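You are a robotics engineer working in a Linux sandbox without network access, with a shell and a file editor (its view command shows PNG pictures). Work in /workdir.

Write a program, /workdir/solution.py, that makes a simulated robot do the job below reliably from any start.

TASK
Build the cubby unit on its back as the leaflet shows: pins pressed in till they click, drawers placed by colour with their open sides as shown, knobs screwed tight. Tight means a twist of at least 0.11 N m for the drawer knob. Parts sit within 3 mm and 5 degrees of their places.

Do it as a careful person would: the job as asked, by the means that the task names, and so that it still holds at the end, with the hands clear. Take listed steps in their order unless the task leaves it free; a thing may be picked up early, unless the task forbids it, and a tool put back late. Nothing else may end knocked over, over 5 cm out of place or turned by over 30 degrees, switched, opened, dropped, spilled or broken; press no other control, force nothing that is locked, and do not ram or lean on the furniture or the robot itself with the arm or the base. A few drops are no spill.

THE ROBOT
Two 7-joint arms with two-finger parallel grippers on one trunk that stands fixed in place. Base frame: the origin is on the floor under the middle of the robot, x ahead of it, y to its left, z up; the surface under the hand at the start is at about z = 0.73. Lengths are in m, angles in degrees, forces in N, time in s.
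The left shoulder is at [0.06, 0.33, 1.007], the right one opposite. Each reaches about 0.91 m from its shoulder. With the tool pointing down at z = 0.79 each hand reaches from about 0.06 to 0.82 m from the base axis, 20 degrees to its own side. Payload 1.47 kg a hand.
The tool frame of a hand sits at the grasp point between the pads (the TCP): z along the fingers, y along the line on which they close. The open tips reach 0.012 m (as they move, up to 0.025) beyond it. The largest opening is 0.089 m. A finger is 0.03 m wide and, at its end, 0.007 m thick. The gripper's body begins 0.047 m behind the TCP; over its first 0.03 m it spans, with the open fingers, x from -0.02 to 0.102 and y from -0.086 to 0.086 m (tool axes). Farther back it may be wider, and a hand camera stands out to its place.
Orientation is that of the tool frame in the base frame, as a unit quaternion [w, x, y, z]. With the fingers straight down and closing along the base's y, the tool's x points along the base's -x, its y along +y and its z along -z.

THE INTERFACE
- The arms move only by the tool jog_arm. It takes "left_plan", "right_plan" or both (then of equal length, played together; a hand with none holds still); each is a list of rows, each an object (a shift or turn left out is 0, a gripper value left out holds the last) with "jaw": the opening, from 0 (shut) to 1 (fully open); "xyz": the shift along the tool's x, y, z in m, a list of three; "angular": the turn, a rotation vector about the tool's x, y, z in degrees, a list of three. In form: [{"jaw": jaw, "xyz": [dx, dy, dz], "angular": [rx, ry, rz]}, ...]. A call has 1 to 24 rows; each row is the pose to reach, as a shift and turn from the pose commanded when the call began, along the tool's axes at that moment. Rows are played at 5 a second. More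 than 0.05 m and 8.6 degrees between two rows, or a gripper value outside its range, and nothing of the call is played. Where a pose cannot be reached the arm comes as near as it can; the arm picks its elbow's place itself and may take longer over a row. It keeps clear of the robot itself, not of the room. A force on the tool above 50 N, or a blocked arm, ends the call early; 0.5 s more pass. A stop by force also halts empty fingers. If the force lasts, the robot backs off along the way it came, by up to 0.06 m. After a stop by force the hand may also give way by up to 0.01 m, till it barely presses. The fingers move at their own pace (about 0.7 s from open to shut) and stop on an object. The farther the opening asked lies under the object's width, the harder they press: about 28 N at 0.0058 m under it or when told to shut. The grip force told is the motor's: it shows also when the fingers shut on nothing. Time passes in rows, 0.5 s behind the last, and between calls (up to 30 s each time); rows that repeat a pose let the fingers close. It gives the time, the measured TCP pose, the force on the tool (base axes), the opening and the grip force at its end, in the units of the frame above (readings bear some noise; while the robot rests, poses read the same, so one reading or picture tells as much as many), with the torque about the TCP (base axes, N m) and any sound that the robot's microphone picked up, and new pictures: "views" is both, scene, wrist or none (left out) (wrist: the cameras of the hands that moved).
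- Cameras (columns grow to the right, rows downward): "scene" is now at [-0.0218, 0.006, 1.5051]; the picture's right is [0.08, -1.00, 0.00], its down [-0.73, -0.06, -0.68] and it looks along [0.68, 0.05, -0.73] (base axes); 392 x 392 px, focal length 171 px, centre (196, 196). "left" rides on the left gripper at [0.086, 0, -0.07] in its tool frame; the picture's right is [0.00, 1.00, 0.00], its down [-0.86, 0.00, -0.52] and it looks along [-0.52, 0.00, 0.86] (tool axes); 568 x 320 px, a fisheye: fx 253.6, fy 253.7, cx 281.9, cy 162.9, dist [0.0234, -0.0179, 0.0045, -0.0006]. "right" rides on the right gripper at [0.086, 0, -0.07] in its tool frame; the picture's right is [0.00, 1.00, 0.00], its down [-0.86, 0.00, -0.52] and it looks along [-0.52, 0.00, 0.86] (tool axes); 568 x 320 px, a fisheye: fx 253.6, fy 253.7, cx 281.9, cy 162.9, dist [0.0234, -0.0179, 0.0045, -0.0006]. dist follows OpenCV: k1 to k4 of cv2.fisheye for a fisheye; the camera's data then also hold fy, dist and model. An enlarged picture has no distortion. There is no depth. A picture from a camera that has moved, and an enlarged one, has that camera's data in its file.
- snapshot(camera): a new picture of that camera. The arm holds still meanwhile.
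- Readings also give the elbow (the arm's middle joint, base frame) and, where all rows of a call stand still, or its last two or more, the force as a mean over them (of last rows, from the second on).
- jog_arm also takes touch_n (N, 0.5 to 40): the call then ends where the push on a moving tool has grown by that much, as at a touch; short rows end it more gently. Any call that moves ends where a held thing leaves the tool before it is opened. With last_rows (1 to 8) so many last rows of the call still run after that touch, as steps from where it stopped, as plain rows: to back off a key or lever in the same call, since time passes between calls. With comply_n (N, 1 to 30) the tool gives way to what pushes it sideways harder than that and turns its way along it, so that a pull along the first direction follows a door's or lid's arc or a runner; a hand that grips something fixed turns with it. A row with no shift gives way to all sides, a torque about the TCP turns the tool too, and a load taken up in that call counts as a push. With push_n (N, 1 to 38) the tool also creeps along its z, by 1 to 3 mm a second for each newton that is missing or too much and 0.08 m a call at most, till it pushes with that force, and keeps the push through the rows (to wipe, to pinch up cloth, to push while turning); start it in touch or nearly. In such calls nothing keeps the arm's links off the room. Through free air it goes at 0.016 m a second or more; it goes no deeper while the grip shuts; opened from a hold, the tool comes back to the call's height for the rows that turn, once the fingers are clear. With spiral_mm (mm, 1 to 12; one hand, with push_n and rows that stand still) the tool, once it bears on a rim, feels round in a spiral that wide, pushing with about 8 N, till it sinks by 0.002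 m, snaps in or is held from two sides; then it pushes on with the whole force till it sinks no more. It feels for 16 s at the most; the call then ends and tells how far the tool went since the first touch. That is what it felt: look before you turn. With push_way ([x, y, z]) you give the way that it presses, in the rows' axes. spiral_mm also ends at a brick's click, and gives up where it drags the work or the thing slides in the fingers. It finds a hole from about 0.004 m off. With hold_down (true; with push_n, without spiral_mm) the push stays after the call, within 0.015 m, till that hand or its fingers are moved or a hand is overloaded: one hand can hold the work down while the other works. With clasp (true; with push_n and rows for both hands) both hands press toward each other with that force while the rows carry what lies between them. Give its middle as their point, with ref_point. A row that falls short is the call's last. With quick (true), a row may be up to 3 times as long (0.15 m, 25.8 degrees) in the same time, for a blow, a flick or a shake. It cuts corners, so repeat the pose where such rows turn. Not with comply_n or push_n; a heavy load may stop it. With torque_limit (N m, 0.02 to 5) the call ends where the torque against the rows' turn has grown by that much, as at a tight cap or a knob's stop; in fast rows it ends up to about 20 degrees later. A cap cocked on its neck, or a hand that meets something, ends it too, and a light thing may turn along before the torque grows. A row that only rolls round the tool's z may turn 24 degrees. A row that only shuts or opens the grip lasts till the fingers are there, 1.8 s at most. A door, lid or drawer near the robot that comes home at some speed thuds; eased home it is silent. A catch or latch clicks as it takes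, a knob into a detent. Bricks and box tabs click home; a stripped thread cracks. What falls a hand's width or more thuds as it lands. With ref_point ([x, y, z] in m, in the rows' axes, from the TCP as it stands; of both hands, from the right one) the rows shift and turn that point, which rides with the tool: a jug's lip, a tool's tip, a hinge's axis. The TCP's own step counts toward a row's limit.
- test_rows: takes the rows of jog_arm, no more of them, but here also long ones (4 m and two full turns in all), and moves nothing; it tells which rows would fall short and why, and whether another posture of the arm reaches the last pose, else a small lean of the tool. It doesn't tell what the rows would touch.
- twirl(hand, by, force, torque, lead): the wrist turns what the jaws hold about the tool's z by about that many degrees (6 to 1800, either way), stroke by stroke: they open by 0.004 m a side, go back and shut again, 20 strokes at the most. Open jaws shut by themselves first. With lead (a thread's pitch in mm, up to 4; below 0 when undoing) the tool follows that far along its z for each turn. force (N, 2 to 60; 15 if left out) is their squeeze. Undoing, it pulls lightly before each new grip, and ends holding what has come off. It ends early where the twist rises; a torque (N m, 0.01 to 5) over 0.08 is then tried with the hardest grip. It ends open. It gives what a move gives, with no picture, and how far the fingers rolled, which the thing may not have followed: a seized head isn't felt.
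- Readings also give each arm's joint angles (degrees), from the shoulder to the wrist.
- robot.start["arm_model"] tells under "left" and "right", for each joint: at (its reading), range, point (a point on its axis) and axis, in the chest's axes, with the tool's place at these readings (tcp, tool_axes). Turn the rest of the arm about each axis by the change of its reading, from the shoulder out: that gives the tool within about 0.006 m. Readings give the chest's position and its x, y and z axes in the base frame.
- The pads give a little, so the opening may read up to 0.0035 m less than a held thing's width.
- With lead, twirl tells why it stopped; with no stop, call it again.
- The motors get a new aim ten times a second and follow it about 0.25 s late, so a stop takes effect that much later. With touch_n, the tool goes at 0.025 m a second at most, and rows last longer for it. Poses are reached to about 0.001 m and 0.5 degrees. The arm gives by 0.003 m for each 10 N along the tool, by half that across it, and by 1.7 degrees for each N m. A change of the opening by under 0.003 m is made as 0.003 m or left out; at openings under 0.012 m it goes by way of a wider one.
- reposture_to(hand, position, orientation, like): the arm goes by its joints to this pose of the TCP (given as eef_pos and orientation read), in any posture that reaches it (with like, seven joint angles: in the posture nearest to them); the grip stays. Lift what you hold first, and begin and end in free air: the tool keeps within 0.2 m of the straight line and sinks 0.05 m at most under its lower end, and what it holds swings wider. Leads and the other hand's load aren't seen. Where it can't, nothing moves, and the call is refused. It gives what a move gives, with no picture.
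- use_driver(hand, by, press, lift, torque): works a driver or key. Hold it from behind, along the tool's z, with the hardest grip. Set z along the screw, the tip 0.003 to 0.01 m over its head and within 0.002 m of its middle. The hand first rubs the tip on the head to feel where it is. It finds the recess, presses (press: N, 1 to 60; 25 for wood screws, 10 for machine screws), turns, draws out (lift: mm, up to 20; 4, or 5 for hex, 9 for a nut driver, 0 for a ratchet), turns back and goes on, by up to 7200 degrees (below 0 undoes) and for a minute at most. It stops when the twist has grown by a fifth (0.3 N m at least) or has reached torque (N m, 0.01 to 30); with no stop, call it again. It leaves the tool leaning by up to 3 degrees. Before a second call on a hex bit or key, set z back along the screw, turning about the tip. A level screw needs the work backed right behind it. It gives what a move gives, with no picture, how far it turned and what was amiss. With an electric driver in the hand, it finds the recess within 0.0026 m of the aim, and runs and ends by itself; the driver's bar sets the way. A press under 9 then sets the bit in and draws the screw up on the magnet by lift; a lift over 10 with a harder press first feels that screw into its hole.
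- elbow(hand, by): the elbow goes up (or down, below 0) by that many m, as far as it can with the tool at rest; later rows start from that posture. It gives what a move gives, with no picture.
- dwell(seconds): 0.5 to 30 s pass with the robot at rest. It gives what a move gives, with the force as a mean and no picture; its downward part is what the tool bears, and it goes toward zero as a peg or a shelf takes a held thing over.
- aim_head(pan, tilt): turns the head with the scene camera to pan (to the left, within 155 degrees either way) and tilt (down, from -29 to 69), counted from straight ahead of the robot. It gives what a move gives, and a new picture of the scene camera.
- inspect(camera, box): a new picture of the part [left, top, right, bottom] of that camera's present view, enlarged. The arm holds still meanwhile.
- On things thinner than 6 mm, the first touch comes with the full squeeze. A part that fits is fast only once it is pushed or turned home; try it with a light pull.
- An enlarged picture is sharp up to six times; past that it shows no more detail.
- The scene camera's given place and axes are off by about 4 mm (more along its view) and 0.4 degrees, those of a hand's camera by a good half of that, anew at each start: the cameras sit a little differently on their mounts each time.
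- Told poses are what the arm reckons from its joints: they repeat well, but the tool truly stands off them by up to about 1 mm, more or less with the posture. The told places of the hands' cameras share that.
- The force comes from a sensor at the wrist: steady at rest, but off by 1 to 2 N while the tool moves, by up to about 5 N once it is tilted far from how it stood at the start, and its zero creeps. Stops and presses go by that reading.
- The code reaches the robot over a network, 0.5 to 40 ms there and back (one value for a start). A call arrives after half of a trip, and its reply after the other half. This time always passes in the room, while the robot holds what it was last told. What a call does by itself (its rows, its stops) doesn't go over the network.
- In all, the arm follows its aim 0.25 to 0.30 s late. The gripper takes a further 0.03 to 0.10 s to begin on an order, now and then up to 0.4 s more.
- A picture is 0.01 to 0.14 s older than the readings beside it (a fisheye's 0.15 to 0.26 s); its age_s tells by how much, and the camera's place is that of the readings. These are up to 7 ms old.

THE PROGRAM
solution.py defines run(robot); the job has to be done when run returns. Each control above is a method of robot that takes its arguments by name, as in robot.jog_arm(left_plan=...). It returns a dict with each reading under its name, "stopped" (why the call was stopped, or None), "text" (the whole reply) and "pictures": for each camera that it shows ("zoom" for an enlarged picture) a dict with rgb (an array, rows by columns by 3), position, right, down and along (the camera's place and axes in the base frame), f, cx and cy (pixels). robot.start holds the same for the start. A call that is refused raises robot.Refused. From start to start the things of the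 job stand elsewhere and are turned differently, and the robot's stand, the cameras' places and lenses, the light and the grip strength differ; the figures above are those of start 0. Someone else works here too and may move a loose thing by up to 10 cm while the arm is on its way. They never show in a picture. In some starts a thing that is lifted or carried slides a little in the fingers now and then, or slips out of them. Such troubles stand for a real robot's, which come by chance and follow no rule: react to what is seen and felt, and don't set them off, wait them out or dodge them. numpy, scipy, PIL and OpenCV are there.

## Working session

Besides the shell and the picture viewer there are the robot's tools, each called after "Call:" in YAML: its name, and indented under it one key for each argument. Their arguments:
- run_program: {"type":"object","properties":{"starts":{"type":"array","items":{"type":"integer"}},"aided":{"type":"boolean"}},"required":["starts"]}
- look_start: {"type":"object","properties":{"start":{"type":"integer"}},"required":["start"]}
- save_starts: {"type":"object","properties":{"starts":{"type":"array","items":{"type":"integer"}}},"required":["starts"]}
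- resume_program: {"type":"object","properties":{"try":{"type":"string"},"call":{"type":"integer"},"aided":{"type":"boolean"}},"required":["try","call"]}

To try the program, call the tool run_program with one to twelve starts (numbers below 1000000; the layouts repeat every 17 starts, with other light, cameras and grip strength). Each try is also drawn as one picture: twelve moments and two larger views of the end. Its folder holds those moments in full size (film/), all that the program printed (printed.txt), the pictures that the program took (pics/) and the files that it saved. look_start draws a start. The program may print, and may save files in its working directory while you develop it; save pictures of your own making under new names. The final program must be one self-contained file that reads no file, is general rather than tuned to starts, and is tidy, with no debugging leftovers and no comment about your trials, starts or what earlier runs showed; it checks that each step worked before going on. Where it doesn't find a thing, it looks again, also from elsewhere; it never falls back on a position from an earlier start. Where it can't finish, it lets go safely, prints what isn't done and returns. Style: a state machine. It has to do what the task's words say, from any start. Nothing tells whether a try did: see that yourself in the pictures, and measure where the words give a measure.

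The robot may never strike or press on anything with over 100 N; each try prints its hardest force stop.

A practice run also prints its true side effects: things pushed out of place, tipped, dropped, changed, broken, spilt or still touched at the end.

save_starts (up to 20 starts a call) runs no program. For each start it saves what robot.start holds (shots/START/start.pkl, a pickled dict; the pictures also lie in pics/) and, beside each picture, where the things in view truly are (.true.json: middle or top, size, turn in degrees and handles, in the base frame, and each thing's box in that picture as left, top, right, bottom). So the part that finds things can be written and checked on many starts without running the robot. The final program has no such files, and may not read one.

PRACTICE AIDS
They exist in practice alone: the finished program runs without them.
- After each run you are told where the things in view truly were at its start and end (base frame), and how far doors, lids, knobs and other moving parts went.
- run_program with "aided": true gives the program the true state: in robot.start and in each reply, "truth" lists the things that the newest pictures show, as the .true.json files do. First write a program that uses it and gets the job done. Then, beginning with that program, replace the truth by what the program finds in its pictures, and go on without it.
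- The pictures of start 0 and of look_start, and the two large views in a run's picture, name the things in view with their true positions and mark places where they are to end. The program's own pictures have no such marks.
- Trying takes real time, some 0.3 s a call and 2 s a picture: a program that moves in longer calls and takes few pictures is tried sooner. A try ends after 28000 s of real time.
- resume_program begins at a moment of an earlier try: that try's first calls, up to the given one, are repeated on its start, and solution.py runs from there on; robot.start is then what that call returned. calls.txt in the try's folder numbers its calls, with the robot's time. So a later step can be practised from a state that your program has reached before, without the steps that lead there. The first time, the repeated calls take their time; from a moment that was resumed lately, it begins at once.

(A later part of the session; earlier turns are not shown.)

```bash
cd /workdir; cat parts/00_head.py parts/10_shapes.py parts/20_rig.py
```

```text
"""Builds the cubby unit on its back panel as the leaflet shows.

Poses are 4 x 4 matrices in the base frame, lengths are in m, angles in degrees.
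The unit's frame lies in the middle of the back panel's upper face.
"""
import itertools
import re
from collections import Counter, namedtuple
from contextlib import suppress
from enum import Enum, auto
from functools import cache, cached_property

import cv2
import numpy as np
from numpy.linalg import inv, norm
from scipy import ndimage
from scipy.spatial.transform import Rotation

X, Y, Z = np.eye(3)


class Trouble(Exception):
    """A step did not go as it should."""


class OutOfReach(Trouble):
    """An arm cannot go the way that was planned for it."""


# ---------------------------------------------------------------- geometry

def shift(*offset):
    pose = np.eye(4)
    pose[:3, 3] = np.ravel(offset)
    return pose


def turn(axis, degrees=1.0):
    pose = np.eye(4)
    pose[:3, :3] = Rotation.from_rotvec(np.radians(degrees) * np.asarray(axis, float)).as_matrix()
    return pose


def raised(pose, height):
    return shift(0, 0, height) @ pose


def apply(pose, points):
    return np.asarray(points) @ pose[:3, :3].T + pose[:3, 3]


def unit(vector):
    return vector / np.maximum(norm(vector, axis=-1, keepdims=True), 1e-9)


def rotvec(pose):
    return Rotation.from_matrix(pose[:3, :3]).as_rotvec(degrees=True)


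def bearing(vector):
    return np.degrees(np.arctan2(vector[..., 1], vector[..., 0]))


def angle_between(a, b):
    return np.degrees(np.arctan2(norm(np.cross(a, b), axis=-1), (a * b).sum(-1)))


def wrapped(degrees):
    return (degrees + 180) % 360 - 180


def frame(origin, y_axis, z_axis):
    """The pose with this z axis whose y axis is as near to the given one as can be."""
    z_axis = unit(np.asarray(z_axis, float))
    x_axis = unit(np.cross(y_axis, z_axis))
    pose = shift(origin)
    pose[:3, :3] = np.column_stack([x_axis, np.cross(z_axis, x_axis), z_axis])
    return pose


def apart(a, b, lever=0.05):
    """How far poses differ, with a turn counted as the way that it makes at the end of the lever."""
    return norm((a - b)[..., :3, :], axis=-2) @ [lever / 2, lever / 2, lever / 2, 1]


def moved(pose, step, axes):
    """The pose after a step of shift and turn that is told in the given axes."""
    return axes @ shift(step[:3]) @ turn(step[3:]) @ inv(axes) @ pose


class Table:
    """Arrays with one row for each item."""

    def __init__(self, *columns):
        self.columns = columns

    def __len__(self):
        return len(self.columns[0])

    def __add__(self, other):
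        return type(self)(*map(np.concatenate, zip(self.columns, other.columns)))

    def __radd__(self, _):
        return self

    def __getitem__(self, which):
        return type(self)(*(column[which] for column in self.columns))


class Solids(Table):
    """A set of boxes and of cylinders round their own z axis."""

    def __init__(self, *columns):
        super().__init__(*columns)
        self.centre, self.axes, self.half, self.is_round = columns

    @classmethod
    def of(cls, *spans, is_round=False):
        """Each span is (x from, x to, y from, y to, z from, z to)."""
        spans = np.array(spans, float).reshape(-1, 3, 2)
        count = len(spans)
        return cls(spans.mean(2), np.tile(np.eye(3), (count, 1, 1)),
                   abs(spans[..., 1] - spans[..., 0]) / 2, np.full(count, is_round))

    @classmethod
    def rod(cls, radius, low, high):
        return cls.of((-radius, radius, -radius, radius, low, high), is_round=True)

    def at(self, poses):
        """These solids at a pose, or at each of several poses."""
        poses = np.reshape(poses, (-1, 1, 4, 4))
        centres = (poses[..., :3, :3] @ self.centre[..., None])[..., 0] + poses[..., :3, 3]
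        return Solids(centres.reshape(-1, 3), (poses[..., :3, :3] @ self.axes).reshape(-1, 3, 3),
                      np.tile(self.half, (len(poses), 1)), np.tile(self.is_round, len(poses)))

    def extent(self, directions):
        """How far each solid reaches from its centre along its (solids, ..., 3) directions."""
        local = abs(directions.reshape(len(self), -1, 3) @ self.axes) * self.half[:, None]
        across = np.where(self.is_round[:, None], np.hypot(local[..., 0], local[..., 1]),
                          local[..., 0] + local[..., 1])
        return (across + local[..., 2]).reshape(directions.shape[:-1])

    def bounds(self):
        extent = self.extent(np.tile(np.eye(3), (len(self), 1, 1)))
        return self.centre - extent, self.centre + extent

    def bottom(self):
        return self.bounds()[0][:, 2].min()

    def gaps(self, poses, other, sweeps=np.zeros(3), horizon=0.012):
        """At each pose, the least gap to the other solids on the way of its sweep; the horizon at most."""
        gaps = np.full(len(poses), horizon)
        sweeps = np.broadcast_to(sweeps, (len(poses), 3))
        other_low, other_high = other.bounds()
        for first in range(0, len(poses), 200):
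            own = self.at(poses[first:first + 200])
            sweep = np.repeat(sweeps[first:first + 200], len(self), 0)
            low, high = own.bounds()
            low, high = low + np.minimum(sweep, 0) - horizon, high + np.maximum(sweep, 0) + horizon
            near = np.nonzero(((low.min(0) < other_high) & (high.max(0) > other_low)).all(1))[0]
            i, j = np.nonzero(((low[:, None] < other_high[near]) & (high[:, None] > other_low[near])).all(2))
            if len(i):
                np.minimum.at(gaps, first + i // len(self), own[i].separations(other[near[j]], sweep[i]))
        return gaps

    def gap(self, other):
        return self.gaps(np.eye(4)[None], other)[0]

    def separations(self, other, sweeps):
        """The widest gap along any parting axis between each swept solid and its counterpart."""
        between = other.centre - self.centre - sweeps / 2
        own, theirs = self.axes.transpose(0, 2, 1), other.axes.transpose(0, 2, 1)
        axes = unit(np.concatenate([own, theirs, np.cross(own[:, :, None], theirs[:, None]).reshape(-1, 9, 3),
                                    np.cross(own, sweeps[:, None]), (between * [1, 1, 0])[:, None]], 1))
        gaps = (abs(axes @ between[..., None]) - abs(axes @ sweeps[..., None]) / 2)[..., 0]
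        return np.where(norm(axes, axis=2) > 0.5, gaps - self.extent(axes) - other.extent(axes), -1).max(1)

    def hide(self, eye, points, grown=-0.0004):
        """Which points lie behind or in these solids, seen from the eye."""
        sight = unit(points.mean(0) - eye)
        spread = norm(np.cross(points - eye, sight), axis=1).max()
        near = self[norm(np.cross(self.centre - eye, sight), axis=1) < spread + norm(self.half, axis=1)]
        half = near.half * np.where(near.is_round[:, None], [0.7, 0.7, 1], 1) + grown
        start = np.einsum('ni,nij->nj', eye - near.centre, near.axes)[:, None]
        way = (points - eye) @ near.axes
        way = np.where(abs(way) < 1e-9, 1e-9, way)
        first, second = (-half[:, None] - start) / way, (half[:, None] - start) / way
        enter, leave = np.minimum(first, second).max(2), np.maximum(first, second).min(2)
        return ((enter < leave) & (enter < 1) & (leave > 0)).any(0)


# ---------------------------------------------------------------- the kit

BOARD, HEIGHT, SLOT, TENON = 0.012, 0.07, 0.0128, 0.008
KNOB_WIDTH, KNOB_LENGTH = 0.024, 0.022
TABLE_HEIGHT = 0.73
MAT_LEVEL, TABLE_LEVEL = -0.012, -0.024
COLOURS = ('wood', 'beech', 'black', 'mat', 'white', 'brass', 'red', 'yellow', 'green', 'blue')
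Grip = namedtuple('Grip', 'point axis width cost')


class Marks(Table):
    """What a camera sees of a thing: points on its edges, and coloured points on its faces.

    A mark has a point, the edge's direction and the normals of the two faces that meet there,
    the radius by which the edge is eased, and a tag: EDGE, OUTLINE or the index of a colour.
    """

    EDGE, OUTLINE = -1, -2

    def __init__(self, *columns):
        super().__init__(*columns)
        self.point, self.way, self.first, self.second, self.radius, self.tag = columns

    @classmethod
    def along(cls, start, end, first, second, radius, tag, step):
        count = max(1, round(norm(end - start) / step))
        points = start + (np.arange(count)[:, None] + 0.5) / count * (end - start)
        return cls(points, *(np.repeat([value], count, 0)
                             for value in (unit(end - start), first, second, radius, tag)))

    @classmethod
    def paint(cls, start, end, normal, colour, step):
        return cls.along(np.array(start), np.array(end), normal, normal, 0.0, COLOURS.index(colour), step)

    @classmethod
    def prism(cls, outline, low, high, wall, cap, radius=0.0, step=0.004):
        """An anticlockwise outline, drawn out along z."""
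        corners = np.array([(x, y, 0) for x, y in outline])
        ends = np.roll(corners, -1, 0)
        normals = np.cross(unit(ends - corners), Z)
        marks = []
        for start, end, normal, before in zip(corners, ends, normals, np.roll(normals, 1, 0)):
            marks.append(cls.along(start + low * Z, start + high * Z, before, normal, radius, cls.EDGE, step))
            for level, side, share in ((low, -Z, 0.3), (high, Z, 0.7)):
                marks.append(cls.along(start + level * Z, end + level * Z, normal, side, radius, cls.EDGE, step))
                band, inset = (low + share * (high - low)) * Z, level * Z - 0.004 * normal
                marks.append(cls.paint(start + band, end + band, normal, wall, 4 * step))
                marks.append(cls.paint(start + inset, end + inset, side, cap, 3 * step))
        return sum(marks)

    @classmethod
    def hole(cls, radius):
        """The rim of a hole that goes down from the origin."""
        rim = cls.along(radius * X - 1e-5 * Y, radius * X + 1e-5 * Y, Z, Z, 0.0, cls.EDGE, 1)
        return sum(rim.at(turn(Z, degrees)) for degrees in range(0, 360, 15))

    @classmethod
    def lathe(cls, profile, colour):
        """A profile of radii and heights, from the top down, turned round z."""
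        points = np.array([(radius, 0, z) for radius, z in profile])
        normals = np.cross(unit(np.diff(points, axis=0)), Y)
        marks = []
        for k, (start, end, normal) in enumerate(zip(points, points[1:], normals)):
            if k and np.cross(normals[k - 1], normal) @ Y > 0:
                tag = cls.EDGE if max(abs(normals[k - 1:k + 1, 2])) > 0.99 else cls.OUTLINE
                marks.append(cls.along(start - 1e-5 * Y, start + 1e-5 * Y, normals[k - 1], normal, 0.0, tag, 1))
            if abs(start[2] - end[2]) > 0.004:
                marks.append(cls.along(start, end, *(apply(turn(Z, side), normal) for side in (-7.5, 7.5)),
                                       0.0, cls.OUTLINE, 0.002))
            if norm(end - start) > 0.005:
                marks.append(cls.paint(start, end, normal, colour, 0.015))
        return sum(sum(marks).at(turn(Z, degrees)) for degrees in range(0, 360, 15))

    def at(self, pose):
        turned = (column @ pose[:3, :3].T for column in (self.way, self.first, self.second))
        return Marks(apply(pose, self.point), *turned, self.radius, self.tag)

    def some(self, count):
        return self[np.random.default_rng(0).permutation(len(self))[:count]]


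def rectangle(half_x, half_y):
    return [(-half_x, -half_y), (half_x, -half_y), (half_x, half_y), (-half_x, half_y)]


class Shape:
    """A kind of thing. Its frame lies in the middle of its body's top.

    Its pegs go into other things, and its seats are the points of its top that take other things.
    """

    def __init__(self, name, size, body, marks, pegs=None, grips=(), turns=(0,), seats=((0, 0, 0),)):
        self.name, self.size, self.grips, self.seats = name, np.array(size), grips, seats
        self.body, self.solids = body, body + pegs if pegs else body
        self.symmetry = [turn(Z, degrees) for degrees in turns]
        self.is_round = len(turns) > 2
        self.middle = -Z * size[2] / 2
        self.marks = marks
        self.sample, self.sketch = (marks[marks.tag < 0].some(count * (8 if self.is_round else 3))
                                    + marks[marks.tag >= 0].some(count) for count in (48, 16))


def board(name, length, face, notches=(), slots=(), tenons=()):
    """A board on edge, with notches from above, slots from below and tenons."""
    def steps(level, places, width, rise):
        return [(x + side * width / 2, level + up * rise)
                for x in places for side, up in ((-1, 0), (-1, 1), (1, 1), (1, 0))]

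    end, half = length / 2, BOARD / 2
    lower = steps(-HEIGHT, slots, SLOT, 0.046) + steps(-HEIGHT, tenons, 0.024, -TENON)
    outline = [(-end, -HEIGHT), *lower, (end, -HEIGHT), (end, 0), *steps(0, notches, SLOT, -0.024)[::-1], (-end, 0)]
    cuts = [-end, *(x + side * SLOT / 2 for x in notches + slots for side in (-1, 1)), end]
    body = Solids.of((-end, end, -half, half, -0.024 if slots else -HEIGHT, -0.024 if notches else 0),
                     *((a, b, -half, half, -HEIGHT, 0) for a, b in zip(cuts[::2], cuts[1::2]) if len(cuts) > 2))
    pegs = Solids.of(*((x - 0.012, x + 0.012, -half, half, -HEIGHT - TENON, -HEIGHT) for x in tenons))
    marks = Marks.prism(outline, -half, half, 'wood', face, 0.002).at(turn(X, 90))
    seats = [(x, 0, 0) for x in slots]
    marks = sum([marks, *(Marks.hole(0.0033).at(shift(seat)) for seat in seats)])
    places = (0, -0.035, 0.035, -0.064, 0.064) if length > 0.1 else (0,)
    grips = [Grip((x, 0, z), Y, BOARD, abs(x) * 30 + cost) for x in places for z, cost in ((-0.036, 0), (-0.02, 1.5))]
    if length > 0.1:
        grips += [Grip((x, 0, -HEIGHT / 2), Z, HEIGHT, 1 + abs(x) * 10) for x in (0, -0.064, 0.064)]
    else:
        grips += [Grip((0, 0, z), X, length, 1) for z in (-0.012, -0.035, -0.058)]
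    return Shape(name, (length, BOARD, HEIGHT), body, marks, pegs, grips, (0, 180), seats)


def drawer(colour):
    """A drawer on its back end: the front with its stud is on top, the open side faces -y."""
    x, y = 0.0265, 0.025
    body = Marks.prism(rectangle(x, y), -0.08, -0.008, 'beech', 'beech')
    front = Marks.prism(rectangle(x - 0.008, y - 0.008), -0.008, 0, colour, colour)
    marks = (body[(body.tag < 0) | (body.first @ Y > -0.5)] + front[front.tag >= 0]
             + Marks.prism(rectangle(x, y), -0.008, 0, colour, colour))
    grips = [Grip((0, 0, -0.0095), X, 2 * x, 0)]
    grips += [Grip((0, side * 0.017, z), X, 2 * x, 1) for side in (-1, 1) for z in (-0.008, -0.072)]
    grips += [Grip((side * 0.018, 0, z), Y, 2 * y, 2) for side in (-1, 1) for z in (-0.006, -0.074)]
    return Shape(f'{colour} drawer', (2 * x, 2 * y, 0.08), Solids.of((-x, x, -y, y, -0.08, 0)), marks,
                 Solids.rod(0.003, 0, 0.009), grips)


def turned_part(name, colour, head, stem, profile):
    """A round head of 12 mm height on a stem; the profile is in mm."""
    profile = np.array([(0, 0), *profile, (0, profile[-1][1])]) / 1000
    grips = [Grip((0, 0, -0.012), Y, head, 0), Grip((0, 0, -0.006), Y, head, 0.7)]
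    return Shape(name, (head, head, 0.012), Solids.rod(head / 2, -0.012, 0), Marks.lathe(profile, colour),
                 Solids.rod(stem / 2, profile[-1, 1], -0.012), grips, range(0, 360, 30))


def back_panel():
    x, y = 0.088, 0.125
    solids = Solids.of((-x, x, -y, y, -BOARD, 0))
    marks = Marks.prism(rectangle(x, y), -BOARD, 0, 'wood', 'wood')
    marks = marks[(marks.second @ Z > 0.5) & (np.minimum(*(abs(marks.point[:, :2]) - (x, y)).T) < -0.008)]
    mortise = Marks.prism(rectangle(0.0124, SLOT / 2), -BOARD, 0, 'wood', 'wood')
    mortise = mortise[(mortise.second @ Z > 0.5) & (mortise.tag < 0)]
    for place in (*itertools.product((-0.032, 0.032), (-0.1, -0.1 / 3, 0.1)), (0.032, 0.1 / 3)):
        marks += mortise.at(shift(*place, 0))
    around = Marks.prism(rectangle(x + 0.022, y + 0.022), -0.02, -BOARD, 'mat', 'mat', step=0.012)
    return Shape('back panel', (2 * x, 2 * y, BOARD), solids, marks + around[(around.first @ Z > 0.5)])


def block(name, size, colour, step=0.004):
    x, y, z = size
    return Shape(name, size, Solids.of((-x / 2, x / 2, -y / 2, y / 2, -z, 0)),
                 Marks.prism(rectangle(x / 2, y / 2), -z, 0, colour, colour, step=step), turns=(0, 180))


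PANEL = back_panel()
SIDE = board('side panel', 0.176, 'black', notches=(-0.064, 0, 0.064), tenons=(-0.032, 0.032))
SHELF = board('shelf board', 0.25, 'wood', slots=(-0.1, 0.1))
DIVIDER = board('divider', 0.051, 'black', tenons=(0,))
PIN = turned_part('locking pin', 'brass', 0.016, 0.006,
                  [(6.5, 0), (8, -1.5), (8, -10.5), (6.5, -12), (3, -12), (3, -45), (2, -48)])
KNOB = turned_part('knob', 'beech', KNOB_WIDTH, 0.018, [(9.9, 0), (12, -3), (12, -9), (9, -14), (9, -22)])
DRAWERS = {colour: drawer(colour) for colour in ('red', 'yellow', 'green', 'blue')}
PIN_BLOCK = block('block', (0.17, 0.026, 0.026), 'beech')
LEAFLET = block('leaflet', (0.297, 0.42, 0.002), 'white', 0.01)


# ---------------------------------------------------------------- arms

FULL_OPENING = 0.0888
CAMERA = np.array([0.086, 0, -0.07])
FINGERS_DOWN = turn(Y, 180)


def tip_length(opening):
    """How far the finger tips reach beyond the TCP."""
    return np.interp(opening, [0, 0.0137, 0.0268, 0.04, 0.0532, 0.0708, FULL_OPENING],
                     [0.0243, 0.0255, 0.0254, 0.0242, 0.0227, 0.0186, 0.0124])


def fingers(opening, widest=None):
    """The room that the fingers take between two openings, in the tool frame."""
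    widest = widest or opening
    inner, outer, tip, root = opening / 2, widest / 2, tip_length(opening), tip_length(widest) - 0.04
    one = np.array([(-0.015, 0.015, inner, outer + 0.007, root, tip),
                    (-0.009, 0.009, inner + 0.007, outer + 0.0145, root, tip - 0.008),
                    (-0.014, 0.014, inner + 0.003, outer + 0.021, root - 0.016, tip - 0.04),
                    (-0.014, 0.014, inner + 0.003, outer + 0.04, root - 0.045, tip - 0.052)])
    return Solids.of(*one, *(one * [1, 1, -1, -1, 1, 1]))


PALM = Solids.of((-0.028, 0.028, -0.054, 0.054, -0.1, -0.045))
HAND = PALM + Solids.of((-0.04, 0.04, -0.054, 0.054, -0.2, -0.1), (-0.065, 0.065, -0.065, 0.065, -0.31, -0.2),
                        (-0.057, -0.03, -0.02, 0.02, -0.12, -0.076), (0.07, 0.104, -0.018, 0.018, -0.1, -0.055),
                        (0.03, 0.09, -0.008, 0.008, -0.125, -0.085))


class Rig:
    """The robot, its newest readings and its two arms."""

    def __init__(self, robot):
        self.robot = robot
        self.readings = dict(robot.start)
        self.arms = [Arm(self, side) for side in ('left', 'right')]

    def call(self, tool, **arguments):
        try:
            reply = getattr(self.robot, tool)(**arguments)
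        except self.robot.Refused as refusal:
            raise Trouble(f'{tool} was refused: {refusal}') from refusal
        self.readings.update(reply)
        return reply

    def other(self, arm):
        return self.arms[arm is self.arms[0]]


class Arm:
    """One arm. It keeps track of the commanded pose, from which the rows count."""

    def __init__(self, rig, side):
        self.rig, self.side = rig, side
        model = rig.readings['arm_model'][side]
        points, tool_z = np.array(model['point']), np.array(model['tool_axes'][2])
        wrist_to_tcp = np.array(model['tcp']) - points[5]
        self.shoulder = points[0] + rig.readings['chest position']
        self.length = norm(points[3] - points[0]) + norm(points[4] - points[3])
        self.hand_length = wrist_to_tcp @ tool_z
        self.wrist_offset = norm(np.cross(wrist_to_tcp, tool_z))
        self.roll_sense = -np.sign(np.dot(model['axis'][6], tool_z))
        self.outward = np.sign(self.shoulder[1])
        self.aim = self.pose
        self.mishaps = []

    def reading(self, name):
        return self.rig.readings[f'{self.side}_{name}']

    @property
    def pose(self):
        pose = shift(self.reading('eef_pos'))
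        pose[:3, :3] = Rotation.from_quat(np.roll(self.reading('orientation'), -1)).as_matrix()
        return pose

    @property
    def opening(self):
        return self.reading('grip_width')

    @property
    def roll(self):
        """The last joint's angle, counted like the hand's turn about the vertical."""
        return self.roll_sense * self.reading('joint angles')[6]

    @property
    def wound_up(self):
        """Whether the shoulder has drifted far from the posture with the elbow on top."""
        return abs(self.reading('joint angles')[2]) > 55

    @property
    def solids(self):
        """The room that the arm takes, with the limbs drawn generously."""
        joints = [self.shoulder, np.array(self.reading('elbow')), self.wrist(self.pose)]
        limbs = sum(Solids.rod(0.125, -0.08, norm(end - start) + 0.08).at(frame(start, X + Y, end - start))
                    for start, end in zip(joints, joints[1:]))
        return limbs + (HAND + fingers(self.opening)).at(self.pose)

    def wrist(self, poses):
        return poses[..., :3, 3] - self.hand_length * poses[..., :3, 2]

    def outreach(self, poses):
        return bearing(self.wrist(poses) - self.shoulder)

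    def roll_for(self, poses, near=0.0):
        """The roll of the wrist that poses roughly take."""
        x, z = poses[..., :3, 0], poses[..., :3, 2]
        heading = bearing(x + x[..., 2:] * (z - Z) / np.maximum(1 - z[..., 2:], 1e-6))
        return near + wrapped(heading - self.outreach(poses) - near)

    def effort(self, poses):
        """How awkward poses are for this arm; infinite where they are out of reach."""
        tool_z, to_wrist = poses[..., :3, 2], self.wrist(poses) - self.shoulder
        aside = norm(np.cross(to_wrist, tool_z), axis=-1)
        slack = self.length - np.hypot((to_wrist * tool_z).sum(-1), aside - self.wrist_offset)
        roll = abs(self.roll_for(poses))
        effort = (np.maximum(0, 0.05 - slack) * 50 + np.maximum(0, roll - 115) / 15
                  + np.maximum(0, 0.24 - norm(to_wrist, axis=-1)) * 30 + (angle_between(-Z, tool_z) / 28) ** 2
                  + np.maximum(0, -self.outward * to_wrist[..., 1] - 0.4) * 12
                  + np.maximum(0, 0.3 - norm(self.wrist(poses)[..., :2], axis=-1)) * 60)
        for pose in self.mishaps:
            effort = effort + 8 * np.exp(-(apart(poses, pose, lever=0.15) / 0.11) ** 2)
        return np.where((slack < 0.008) | (roll > 155), np.inf, effort)

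    def path(self, goals, step=0.048, degrees=8.3):
        """Rows along straight lines through the goals; the wrist turns the way that it is free to."""
        def lean(pose):
            return unit(np.cross(-Z, pose[:3, 2])) * angle_between(-Z, pose[:3, 2])

        rows, last = [], self.aim
        roll = self.roll_for(last, self.roll)
        for goal in goals:
            next_roll = self.roll_for(goal, roll if norm(rotvec(inv(last) @ goal)) < 15 else 0)
            start, end = last[:3, 3], goal[:3, 3]
            heading = roll + self.outreach(last)
            swing = next_roll - roll + wrapped(self.outreach(goal) - self.outreach(last))
            count = int(np.ceil(max(norm(end - start) / step, 1e-6,
                                    1.1 * np.hypot(swing, norm(lean(goal) - lean(last))) / degrees)))
            for share in np.arange(1, count + 1) / count:
                rows.append(shift(start + share * (end - start)) @ turn(lean(last) + share * (lean(goal) - lean(last)))
                            @ turn(Z, heading + share * swing + 180) @ FINGERS_DOWN)
            last, roll = goal, next_roll
        return rows

    def plan(self, poses, opening=None):
        """The rows for these poses, as far as they stay within three quarters of a turn."""
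        rows, last = [], np.zeros(3)
        for step in inv(self.aim) @ np.array(poses):
            last = min((rotvec(step) - whole * unit(rotvec(step)) for whole in (0, 360)),
                       key=lambda angles: norm(angles - last))
            if norm(last) > 270:
                break
            rows.append({'xyz': step[:3, 3].tolist(), 'angular': last.tolist()})
            if opening is not None:
                rows[-1]['jaw'] = float(np.clip(opening / FULL_OPENING, 0, 1))
        return {f'{self.side}_plan': rows}

    def play(self, poses, opening=None, **options):
        """Plays rows until they end or a stop comes, and gives the last reply."""
        while True:
            batch, poses = poses[:20], poses[20:]
            reply = self.rig.call('jog_arm', **self.plan(batch, opening), **options)
            if "on the row's line" in (reply['stopped'] or ''):
                way = unit(batch[-1][:3, 3] - self.aim[:3, 3])
                self.aim = shift(way * (way @ (self.pose[:3, 3] - self.aim[:3, 3]))) @ self.aim
            else:
                self.aim = self.pose if reply['stopped'] else batch[-1]
            if reply['stopped'] or not poses:
                return reply

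    def shortfall(self, goals):
        """The first pose on the way through these goals that the arm would not get to, if any."""
        poses = self.path(goals, step=0.3, degrees=45)[:17]
        found = re.search(r'fall short: row (\d+)', self.rig.call('test_rows', **self.plan(poses))['text'])
        return poses[int(found[1]) - 1] if found else None

    def move(self, *goals, opening=None, settle=0):
        """Goes through the goals in free air, with a beat at each corner, and learns how far its aim is off."""
        way = [pose for goal in goals[:-1] for pose in (goal, goal)] + [goals[-1]] * (1 + settle)
        for _ in range(2):
            distance = apart(self.aim, goals[-1])
            reply = self.play(self.path(way), opening)
            lag, way = inv(goals[-1]) @ self.pose, [goals[-1]] * 2
            if reply['stopped']:
                break
            share = min(0.35 + 3 * distance + 150 * norm(lag[:3, 3]), 0.9)
            self.aim = goals[-1] @ shift(share * lag[:3, 3]) @ turn(rotvec(lag), 0.5 * share)
            if norm(lag[:3, 3]) < 0.004:
                return
        raise Trouble(f'the {self.side} hand did not get there: {reply["stopped"] or "it fell short"}')

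    def reposture(self, goal):
        """Goes to a pose high up, with the elbow on top."""
        quaternion = np.roll(Rotation.from_matrix(goal[:3, :3]).as_quat(), 1)
        like = np.array([-self.outward * self.outreach(goal), 0, 0, 110, 0, 70, self.roll_sense * self.roll_for(goal)])
        self.rig.call('reposture_to', hand=self.side, position=goal[:3, 3].tolist(), orientation=quaternion.tolist(),
                      like=like.tolist())
        self.aim = self.pose

    def feel(self, goal, force, step=0.005):
        """Creeps to the goal and stops at a touch."""
        return self.play(self.path([goal], step=step), touch_n=force)

    def jaws(self, opening):
        return self.play([self.aim], opening)

    def twirl(self, **options):
        reply = self.rig.call('twirl', hand=self.side, **options)
        self.aim = self.pose
        return reply
```

```bash
cd /workdir; cat parts/30_vision.py parts/35_eyes.py
```

```text
# ---------------------------------------------------------------- vision

BINS = 12
GLARE = 5.35
PALETTE = {
    # The middle and the spread of log brightness, log red / green and log green / blue.
    'wood': ((-0.6, 0.02, 0.02), (1.4, 0.11, 0.14)),
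    'beech': ((-0.6, 0.08, 0.08), (1.3, 0.1, 0.14)),
    'black': ((-1.2, -0.05, -0.05), (0.9, 0.14, 0.14)),
    'mat': ((-0.5, -0.17, -0.15), (0.8, 0.09, 0.12)),
    'white': ((0.05, -0.09, -0.2), (0.5, 0.11, 0.13)),
    'brass': ((-0.7, 0.08, 0.52), (1.6, 0.14, 0.28)),
    'red': ((-0.6, 0.6, -0.13), (0.9, 0.3, 0.17)),
    'yellow': ((-0.35, 0.03, 0.62), (1.0, 0.13, 0.45)),
    'green': ((-0.5, -0.56, 0.2), (0.9, 0.25, 0.17)),
    'blue': ((-0.45, -0.42, -0.58), (0.9, 0.25, 0.22)),
}
TONES, SPREADS = np.array([PALETTE[colour] for colour in COLOURS]).transpose(1, 0, 2)
TO_TONE = np.array([[1 / 3, 1, 0], [1 / 3, -1, 1], [1 / 3, 0, -1]])


def told_pose(picture):
    pose = shift(picture['position'])
    axes = np.column_stack([picture['right'], picture['down'], picture['along']])
    pose[:3, :3] = Rotation.from_matrix(axes).as_matrix()
    return pose


class Camera:
    """A camera's correction: how it sits on its mount, and how it renders the back panel's wood."""

    def __init__(self, slack):
        self.slack = np.repeat(slack, 3)
        self.mount = np.eye(4)
        self.wood = None

    def estimate(self, view):
        """Takes the tone of wood roughly from the brightest part of a picture of the whole kit."""
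        tones = view.tones[view.free]
        self.wood = np.median(tones[tones[:, 0] > np.percentile(tones[:, 0], 85)], 0) + (-0.05, 0.08, 0.18)

    def balance(self, views, origin):
        """Takes the tone of wood from the back panel at this pose."""
        points = apply(origin, [(x, y, 0) for x in (-0.06, 0, 0.06) for y in (-0.07, 0, 0.07)])
        spots = [(view, *view.index(view.project(points))) for view in views if view.camera is self]
        if not any(free.any() for *_, free in spots):
            raise Trouble('a camera does not show the back panel')
        self.wood = np.median(np.concatenate([view.tones[row, column][free] for view, row, column, free in spots]), 0)


class View:
    """An enlarged picture, with the solids of the robot that may hide things in it."""

    def __init__(self, picture, camera, screens):
        self.camera, self.screens = camera, screens
        self.told = told_pose(picture)
        self.focal, self.centre = picture['f'], np.array([picture['cx'], picture['cy']]) - 0.5
        self.image = np.log(cv2.GaussianBlur(picture['rgb'].astype(np.float32), (0, 0), 0.7) + 12)
        self.size = len(self.image)

    @property
    def pose(self):
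        return self.told @ self.camera.mount

    @property
    def eye(self):
        return self.pose[:3, 3]

    def move(self, motion):
        self.told, self.screens = motion @ self.told, self.screens.at(motion)

    def project(self, points):
        local = apply(inv(self.pose), points)
        return local[..., :2] / np.maximum(local[..., 2:], 1e-3) * self.focal + self.centre

    def rays(self, pixels):
        flat = (pixels - self.centre) / self.focal
        return np.concatenate([flat, np.ones_like(flat[..., :1])], -1) @ self.pose[:3, :3].T

    def index(self, pixels):
        """Rows and columns of these pixels, and which of them show more than the robot."""
        column, row = np.moveaxis(np.clip(pixels + 0.5, 0, self.size - 1).astype(int), -1, 0)
        return row, column, self.free[row, column]

    def shows(self, point):
        return self.index(self.project(point))[2]

    @cached_property
    def free(self):
        cells = np.stack(np.meshgrid(*[np.arange(2, self.size, 4.0)] * 2), -1)
        hidden = self.screens.hide(self.eye, self.eye + 2 * self.rays(cells.reshape(-1, 2)), 0.0005)
        free = ~np.kron(hidden.reshape(cells.shape[:2]), np.ones((4, 4), bool))[:self.size, :self.size]
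        return ndimage.binary_erosion(free, iterations=3)

    @cached_property
    def tones(self):
        return cv2.GaussianBlur(self.image, (0, 0), 1.2) @ TO_TONE

    @cached_property
    def edges(self):
        """For each direction, how near each pixel is to a clear edge that runs that way."""
        dx, dy = (cv2.Sobel(self.image, -1, *order, scale=1 / 8) for order in ((1, 0), (0, 1)))
        cosine, sine = (cv2.GaussianBlur(part.sum(2), (0, 0), 1) for part in (dy * dy - dx * dx, -2 * dx * dy))
        strength, angle = np.hypot(cosine, sine) ** 0.5, np.arctan2(sine, cosine)
        strength = np.maximum(strength - 2 * np.median(strength), 0)
        strength /= strength + 0.03
        maps = []
        for k in range(BINS):
            near = strength * np.exp(8 * (np.cos(angle - np.float32(2 * np.pi * k / BINS)) - 1))
            for _ in range(6):
                near = np.maximum(near, 0.72 * cv2.dilate(near, None))
            maps.append(near)
        return (np.array(maps) * 255).astype(np.uint8)

    @cached_property
    def lines(self):
        """The two ends of each straight edge in the picture."""
        finder = cv2.createLineSegmentDetector()
        channels = np.clip((self.image - 2.4) * 80, 0, 255).astype(np.uint8).transpose(2, 0, 1)
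        ends = np.concatenate([np.reshape(found, (-1, 2, 2)) for found in
                               (finder.detect(channel.copy())[0] for channel in channels[::2]) if found is not None])
        length = norm(ends[:, 1] - ends[:, 0], axis=1) * self.index(ends.mean(1))[2]
        return ends[np.argsort(-length)[:min(700, (length > 12).sum())]]

    def edge_at(self, pixels, ways):
        row, column, free = self.index(pixels)
        direction = np.rint(np.arctan2(ways[..., 1], ways[..., 0]) * (BINS / np.pi)).astype(int) % BINS
        return self.edges[direction, row, column] / 255, free

    def colour_at(self, pixels, tags):
        row, column, free = self.index(pixels)
        tones = self.tones[row, column]
        off = (tones - self.camera.wood - TONES[tags]) / SPREADS[tags]
        glint = (tones[..., 0] > GLARE) & (tags == COLOURS.index('brass'))
        return np.maximum(1 / (1 + (off * off).sum(-1) ** 2 / 4), 0.7 * glint), free

    def facing(self, marks, eyes):
        """Which marks face each of the eyes; these are given in the marks' frame."""
        least = np.where(marks.tag < 0, 0, 0.3) * norm(eyes - marks.point[:1].sum(0), axis=-1, keepdims=True)
        first, second = (eyes @ normal.T - (marks.point * normal).sum(1) > least
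                         for normal in (marks.first, marks.second))
        return np.where(marks.tag == Marks.OUTLINE, first ^ second, first | second)

    def seen(self, marks, solids):
        """The edge marks in sight, each moved to where its eased edge shows."""
        marks = marks[(marks.tag < 0) & self.facing(marks, self.eye)]
        marks = marks[self.shows(marks.point)]
        if len(marks):
            marks = marks[~solids.hide(self.eye, marks.point)]
        sight, corner = marks.point - self.eye, marks.first + marks.second
        grazing = unit(np.cross(sight, marks.way))
        grazing *= np.sign((grazing * corner).sum(1, keepdims=True))
        on_outline = (sight * marks.first).sum(1) * (sight * marks.second).sum(1) < 0
        bulge = np.where(on_outline[:, None], grazing, unit(corner))
        return marks.point + marks.radius[:, None] * (bulge - corner), marks.way, on_outline

    def offsets(self, points, ways, reach):
        """How far the picture's edges lie from the points: the normals, the distances and their weights."""
        sight = points - self.eye
        normals = unit(np.cross(sight, ways))
        pixels = self.project(points)
        across, along = ((self.project(points + 1e-4 * way) - pixels) * 1e4 for way in (normals, ways))
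        reach = np.maximum(reach, 1.5 / norm(across, axis=1))[:, None]
        steps = np.linspace(-1.5, 1.5, 31) * reach
        spots = pixels[:, None] + steps[..., None] * across[:, None]

        def sample(aside):
            where = (spots + aside[:, None]).astype(np.float32)
            return cv2.remap(self.image, where, None, cv2.INTER_LINEAR, borderMode=cv2.BORDER_REPLICATE)

        slope = norm(sum(sample(k * unit(along) + 0.7 * unit(across)) - sample(k * unit(along) - 0.7 * unit(across))
                         for k in (-1.5, 0, 1.5)), axis=2) / 4.2
        peaks = (slope[:, 1:-1] >= slope[:, :-2]) & (slope[:, 1:-1] >= slope[:, 2:])
        best = (peaks * slope[:, 1:-1] * np.exp(-(steps / reach)[:, 1:-1] ** 2)).argmax(1) + 1
        rows = np.arange(len(points))
        before, top, after = (slope[rows, best + k] for k in (-1, 0, 1))
        finer = np.clip((before - after) / np.minimum(2 * (before - 2 * top + after), -1e-9), -1, 1)
        weights = (top ** 2 / (top ** 2 + 0.04 ** 2) * norm(np.cross(unit(sight), ways), axis=1)
                   / (1 + (norm(sight, axis=1) / self.focal / 0.0007) ** 2))
        return normals, steps[rows, best] + finer * 0.1 * reach[:, 0], weights


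def likeness(marks, poses, views, solids=None, trust=0.0):
    """How well the pictures show the marks at each pose, from 0 to 1; it tends to trust where few are in sight."""
    is_edge = marks.tag < 0
    edge_marks, colour_marks = marks[is_edge], marks[~is_edge]
    totals = np.zeros((4, len(poses)))
    for view in views:
        to_camera = inv(view.pose) @ poses
        turned, offset = to_camera[:, :3, :3].transpose(0, 2, 1), to_camera[:, None, :3, 3]
        eyes = -(offset @ to_camera[:, :3, :3])[:, 0]
        for k, some in ((0, edge_marks), (2, colour_marks)):
            shown = view.facing(some, eyes)
            local = (some.point @ turned + offset)[shown]
            flat = local[:, :2] / np.maximum(local[:, 2:], 1e-3)
            which, mark = np.nonzero(shown)
            if k == 0:
                ways = (some.way @ turned)[shown]
                value, free = view.edge_at(flat * view.focal + view.centre, ways[:, :2] - flat * ways[:, 2:])
            else:
                value, free = view.colour_at(flat * view.focal + view.centre, some.tag[mark])
            if solids is not None and len(local):
                free &= ~solids.hide(view.eye, apply(view.pose, local))
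            totals[k:k + 2] += [np.bincount(which, weights, len(poses)) for weights in (value * free, free)]
    edge, colour = ((totals[k] + share * trust) / (totals[k + 1] + share + 1e-9)
                    for k, share in ((0, 0.04 * len(edge_marks)), (2, 0.02 * len(colour_marks))))
    return edge * colour if len(edge_marks) else colour


def distinct(poses, count):
    """The first so many of the poses that are not much like an earlier one."""
    chosen = poses[:1]
    for pose in poses[1:]:
        if len(chosen) < count and apart(pose, chosen, 0.03).min() > 0.008:
            chosen = np.concatenate([chosen, [pose]])
    return chosen


def jittered(shape, poses, slack, count, axes):
    """Each pose, and so many random steps from it of about the slack, in the given axes or round its middle."""
    random = np.random.default_rng(round(1e6 * slack[0]))
    steps = random.normal(size=(count, 6)) * slack * (random.random((count, 6)) < 0.7)
    motions = np.array([np.eye(4)] + [shift(step[:3]) @ turn(step[3:]) for step in steps])
    pivots = np.array([shift(apply(pose, shape.middle)) if axes is None else axes for pose in poses])[:, None]
    return pivots @ motions @ inv(pivots) @ poses[:, None]


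def climb(shape, poses, views, slack, axes=None, keep=16):
    """The best of the poses, each improved by ever smaller random steps."""
    for marks, count in ((shape.sketch[shape.sketch.tag >= 0], 10000), (shape.sketch, 1500), (shape.sample, 600)):
        scores = [likeness(marks, poses[k:k + 500], views) for k in range(0, len(poses), 500)]
        poses = poses[np.argsort(-np.concatenate(scores))[:count]]
    poses = distinct(poses, keep)
    for scale in (1, 0.7, 0.5, 0.35, 0.2):
        trials = jittered(shape, poses, slack * scale, 24, axes)
        scores = likeness(shape.sample, trials.reshape(-1, 4, 4), views).reshape(len(poses), -1)
        poses = trials[np.arange(len(poses)), scores.argmax(1)]
    scores = scores.max(1)
    return distinct(poses[np.argsort(-scores)[:np.sum(scores >= 0.45 * scores.max())]], keep)


def refine(shape, pose, views, solids, slack, axes=None, cameras=(), reaches=(0.003, 0.002, 0.0013, 0.001)):
    """Fits the shape's edges to the pictures; the listed cameras are corrected along with it."""
    axes = shift(apply(pose, shape.middle)) if axes is None else axes
    stiffness = np.diag(np.concatenate([slack, *(camera.slack for camera in cameras)]) ** -2.0)
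    state = np.concatenate([np.zeros(6), *([*camera.mount[:3, 3], *rotvec(camera.mount)] for camera in cameras)])

    def rates(points, normals, origin):
        return np.hstack([normals @ origin[:3, :3],
                          np.radians(np.cross(points - origin[:3, 3], normals)) @ origin[:3, :3]])

    for reach in reaches:
        now, found = moved(pose, state[:6], axes), []
        for view in views:
            points, ways, on_outline = view.seen(shape.marks.at(now), solids + shape.solids.at(now))
            if len(points):
                normals, offsets, weights = view.offsets(points, ways, reach)
                rows = [rates(points, normals, axes)]
                rows += [-rates(points, normals, view.pose) * (view.camera is camera) for camera in cameras]
                found.append((np.hstack(rows), offsets, weights * (0.5 + 0.5 * on_outline)))
        if not found:
            break
        rows, offsets, weights = map(np.concatenate, zip(*found))
        step = np.zeros_like(state)
        for width in (1, 0.6, 0.35):
            weighted = rows.T * weights / (1 + ((offsets - rows @ step) / (width * reach)) ** 2) / 0.001 ** 2
            step = np.linalg.solve(weighted @ rows + stiffness, weighted @ offsets - stiffness @ state)
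        state = state + step
        for k, camera in enumerate(cameras, 1):
            camera.mount = moved(np.eye(4), state[6 * k:6 * k + 6], np.eye(4))
    return moved(pose, state[:6], axes)


def straight_edges(views, low, high):
    """The straight edges in a box of space that the views agree on, as pairs of ends."""
    found = []
    for a, b in itertools.combinations(views, 2):
        rays = a.rays(a.lines), b.rays(b.lines)
        normal_a, normal_b = (unit(np.cross(ends[:, 0], ends[:, 1])) for ends in rays)
        depth = (normal_b @ (b.eye - a.eye)) / (rays[0] @ normal_b.T + 1e-12)
        middle = a.eye + np.einsum('ikj,ikx->ijx', depth, rays[0]) / 2
        i, j = np.nonzero(((middle > low) & (middle < high)).all(2) & (abs(normal_a @ normal_b.T) < 0.98))
        ends_a = a.eye + depth[i, :, j, None] * rays[0][i]
        ends_b = b.eye + rays[1][j] * ((normal_a[i] @ (a.eye - b.eye))[:, None]
                                       / (rays[1][j] * normal_a[i, None]).sum(2))[..., None]
        way = unit(ends_a[:, 1] - ends_a[:, 0])
        span_a, span_b = (np.sort(((ends - ends_a[:, :1]) * way[:, None]).sum(2)) for ends in (ends_a, ends_b))
        span = np.column_stack([np.maximum(span_a, span_b)[:, 0], np.minimum(span_a, span_b)[:, 1]])
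        good = np.diff(span)[:, 0] > np.maximum(0.011, 0.4 * np.maximum(np.diff(span_a), np.diff(span_b))[:, 0])
        found.append((ends_a[:, :1] + span[..., None] * way[:, None])[good])
    ends = np.concatenate(found)
    points = ends[:, :1] + np.linspace(0.1, 0.9, 7)[:, None] * (ends[:, 1:] - ends[:, :1])
    support = 0
    for view in views:
        pixels = view.project(points)
        value, free = view.edge_at(pixels, pixels[:, -1:] - pixels[:, :1])
        support += (free * np.maximum(value - 0.3, -0.1)).mean(1)
    ends = ends[np.argsort(-support * norm(ends[:, 1] - ends[:, 0], axis=1) ** 0.3)]
    cells = np.rint(np.hstack([ends.mean(1) / 0.005, np.diff(ends, axis=1)[:, 0] ** 2 / 0.0005]))
    return ends[np.sort(np.unique(cells, axis=0, return_index=True)[1])[:700]]


def box_guesses(shape, ends):
    """Poses at which a corner of the shape's body lies where two edges meet squarely, or where a level one ends."""
    tops = ends[:150][abs(ends[:150, 1, 2] - ends[:150, 0, 2]) < 0.003].reshape(-1, 1, 3)
    ends = np.concatenate([ends, tops - [0 * Z, 0.021 * Z]])
    way = unit(ends[:, 1] - ends[:, 0])
    i, j = np.nonzero(np.triu(abs(way @ way.T) < 0.1))
    between = ends[j, 0] - ends[i, 0]
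    meet = abs((between * np.cross(way[i], way[j])).sum(1)) < 0.003
    i, j, between = i[meet], j[meet], between[meet]
    corner = ends[i, 0] + way[i] * ((between * way[i]).sum(1) - (between * way[j]).sum(1)
                                    * (way[i] * way[j]).sum(1))[:, None]
    legs, spans = [], []
    for k in (i, j):
        span = ((ends[k] - corner[:, None]) * way[k, None]).sum(2)
        sign = np.sign(span.sum(1, keepdims=True))
        legs.append(way[k] * sign)
        spans.append(np.sort(span * sign))
    third = unit(np.cross(*legs))
    axes = np.stack([legs[0], np.cross(third, legs[0]), third], 2)
    poses = []
    for order in map(list, itertools.permutations(range(3))):
        size = shape.size[order]
        fits = np.all([(span[:, 0] > -0.004) & (span[:, 0] < 0.3 * length) & (span[:, 1] > 0.25 * length)
                       & (span[:, 1] < length + 0.005) for span, length in zip(spans, size)], 0)
        for side, flip_x, flip_z in itertools.product((-1, 1), (1, -1)[:3 - len(shape.symmetry)], (-1, 1)):
            own = axes[fits][:, :, np.argsort(order)]
            x, z = flip_x * own[:, :, 0], flip_z * own[:, :, 2]
            pose = np.tile(np.eye(4), (len(own), 1, 1))
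            pose[:, :3] = np.stack([x, np.cross(z, x), z, corner[fits] + axes[fits] @ (size * [1, 1, side] / 2)
                                    + z * shape.size[2] / 2], 2)
            poses.append(pose)
    return np.concatenate(poses)


def round_guesses(shape, views, low, high):
    """Poses at which the shape's head lies where the views show a round spot of its colour."""
    grid = np.stack(np.meshgrid(*map(np.arange, low, high, [0.004] * 3), indexing='ij'), -1)
    points, tag = grid.reshape(-1, 3), shape.sample.tag[-1]
    colours = [view.colour_at(view.project(points), tag) for view in views]
    count = sum(free for _, free in colours)
    likely = np.nonzero((sum(value * free for value, free in colours) > 0.45 * count) & (count > 1))[0]
    ring, score = np.array([turn(Z, degrees)[:2, 0] for degrees in range(0, 360, 30)]), np.zeros(len(points))
    for view, (colour, _) in zip(views, colours):
        radius = 0.53 * shape.size[0] * view.focal / norm(points[likely] - view.eye, axis=1)
        value, free = view.edge_at(view.project(points[likely])[:, None] + radius[:, None, None] * ring,
                                   ring[:, ::-1] * [-1, 1])
        score[likely] += (value * free).mean(1) * colour[likely] / (count[likely] + 1)
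    score *= score == ndimage.maximum_filter(score.reshape(grid.shape[:3]), 5).ravel()
    leans = [turn(Z, heading) @ turn(Y, lean) for lean, step in ((0, 360), (45, 45), (90, 30), (135, 90), (180, 360))
             for heading in range(0, 360, step)]
    return np.array([shift(points[k]) @ lean @ shift(-shape.middle) for k in np.argsort(-score)[:40] for lean in leans])


def anyhow(shape):
    """The slack of a pose that is free in every way."""
    return np.repeat([0.003, 0.25 / max(shape.size)], 3)


def sliding(shape):
    """The slack of a pose that rests on a level."""
    return anyhow(shape) * [1, 1, 0.01, 0.002, 0.002, 1]


def match(shape, pose, views, solids, trust=0.0):
    return likeness(shape.marks, pose[None], views, solids + shape.solids.at(pose), trust)[0]


def locate(shape, pose, views, solids, slack, axes=None):
    """A pose corrected as far as the pictures call for it, and how well it then shows."""
    starts = (pose, *climb(shape, jittered(shape, pose[None], slack, 400, axes)[0], views, slack / 3, axes, keep=2))
    poses = np.array([pose, *(refine(shape, start, views, solids, slack / 3, axes) for start in starts)])
    scores = np.array([match(shape, other, views, solids, trust=0.65) for other in poses])
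    best = (scores - np.minimum(12 * apart(poses, pose), 0.12) - 0.03 * (apart(poses, pose) == 0)).argmax()
    return poses[best], scores[best]


def levelled(shape, pose, levels):
    """The pose squarely at rest on one of the levels, if it nearly is so."""
    axis = 2 if shape.is_round else abs(pose[2, :3]).argmax()
    up, middle = pose[:3, axis] * np.sign(pose[2, axis]), shift(apply(pose, shape.middle))
    if angle_between(up, Z) > (25 if shape.is_round else 10):
        return None
    pose = moved(pose, [0, 0, 0, *unit(np.cross(up, Z)) * angle_between(up, Z)], middle)
    rise = min(np.array(levels) - shape.solids.at(pose).bottom(), key=abs)
    return raised(pose, rise) if abs(rise) < 0.006 else None


def openness(pose, views, solids):
    """How much the pictures speak for a drawer's open side, which looks dark and uneven, being as in this pose."""
    points = apply(pose, [(x, -0.0255, z) for x in np.linspace(-0.021, 0.021, 15)
                          for z in np.linspace(-0.014, -0.074, 20)])
    evidence = 0
    for view in views:
        facing = unit(points.mean(0) - view.eye) @ pose[:3, 1]
        row, column, free = view.index(view.project(points))
        red = np.exp(view.image[row, column, 0])[free & ~solids.hide(view.eye, points, 0.001)]
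        if len(red) > len(points) / 2:
            dark, light = np.log(np.maximum(np.percentile(red, [33, 94]) - 8, 4))
            evidence += (np.interp(facing, [0.18, 0.3], [0, 1.5])
                         * np.clip(3 * (light - dark) + view.camera.wood[0] - dark - 3, -1, 1))
    return evidence


def settle(shape, pose, views, solids, levels):
    """A rough pose made exact, and the slack that it has."""
    pose = refine(shape, pose, views, solids, anyhow(shape))
    level = levelled(shape, pose, levels)
    if level is not None:
        level = refine(shape, level, views, solids, sliding(shape))
        if match(shape, level, views, solids) > 0.88 * match(shape, pose, views, solids):
            return level, sliding(shape)
    return pose, anyhow(shape) / 3


def guesses(shapes, views, low, high):
    """Yields the shapes that may be in a box of space, each with a rough pose."""
    ends = None
    for shape in shapes:
        if shape.is_round:
            poses = round_guesses(shape, views, low, high)
        else:
            ends = straight_edges(views, low, high) if ends is None else ends
            poses = box_guesses(shape, ends)
        middles = (poses @ [*shape.middle, 1])[:, :3]
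        poses = poses[middles[:, 2] - abs(poses[:, 2, :3]) @ shape.size / 2 > low[2] - 0.006]
        if len(poses):
            for pose in climb(shape, poses, views, anyhow(shape), keep=40 if shape.is_round else 16):
                yield shape, pose
                if shape is KNOB:
                    yield shape, pose @ shift(0, 0, -KNOB_LENGTH) @ turn(X, 180)


class Eyes:
    """Takes enlarged pictures with the three cameras."""

    def __init__(self, rig):
        self.rig = rig
        self.lenses = dict(rig.readings['pictures'])
        self.cameras = {'scene': Camera((0.005, 0.5)), 'left': Camera((0.002, 0.3)), 'right': Camera((0.002, 0.3))}
        self.seats = {arm.side: inv(arm.pose) @ told_pose(self.lenses[arm.side]) for arm in rig.arms}

    def picture(self, arm, point, radius):
        """A picture of the space round a point, from this arm's hand or else from the head."""
        name = arm.side if arm else 'scene'
        lens = self.lenses[name]
        local = apply(inv(arm.pose @ self.seats[name] if arm else told_pose(lens)), point)
        off_axis, angle = np.arctan2(norm(local[:2]), local[2]), np.arctan(radius / norm(local))
        pixel = (lens['cx'], lens['cy']) + lens['f'] * unit(local[:2]) * (off_axis if arm else np.tan(off_axis))
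        size = np.array(lens['rgb'].shape[1::-1])
        half = int(np.clip(lens['f'] * angle, size[0] / 12 + 1, 145))
        left, top = np.clip(pixel - half, 0, size - 2 * half).astype(int).tolist()
        reply = self.rig.call('inspect', camera=name, box=[left, top, left + 2 * half, top + 2 * half])
        screens = sum(fingers(arm.opening).at(arm.pose) if other is arm else other.solids for other in self.rig.arms)
        return View(reply['pictures']['zoom'], self.cameras[name], screens)

    def turn_head(self, pan):
        self.lenses['scene'] = self.rig.call('aim_head', pan=pan, tilt=50)['pictures']['scene']


def viewpoint(point, azimuth, slant, distance):
    """The tool's pose from which its camera sees the point above the fingers."""
    tool = turn(Z, azimuth + 180) @ turn(Y, 22 - slant) @ FINGERS_DOWN
    eye = point + distance * (turn(Z, azimuth) @ turn(Y, slant))[:3, 2]
    return shift(eye - tool[:3, :3] @ CAMERA) @ tool
```

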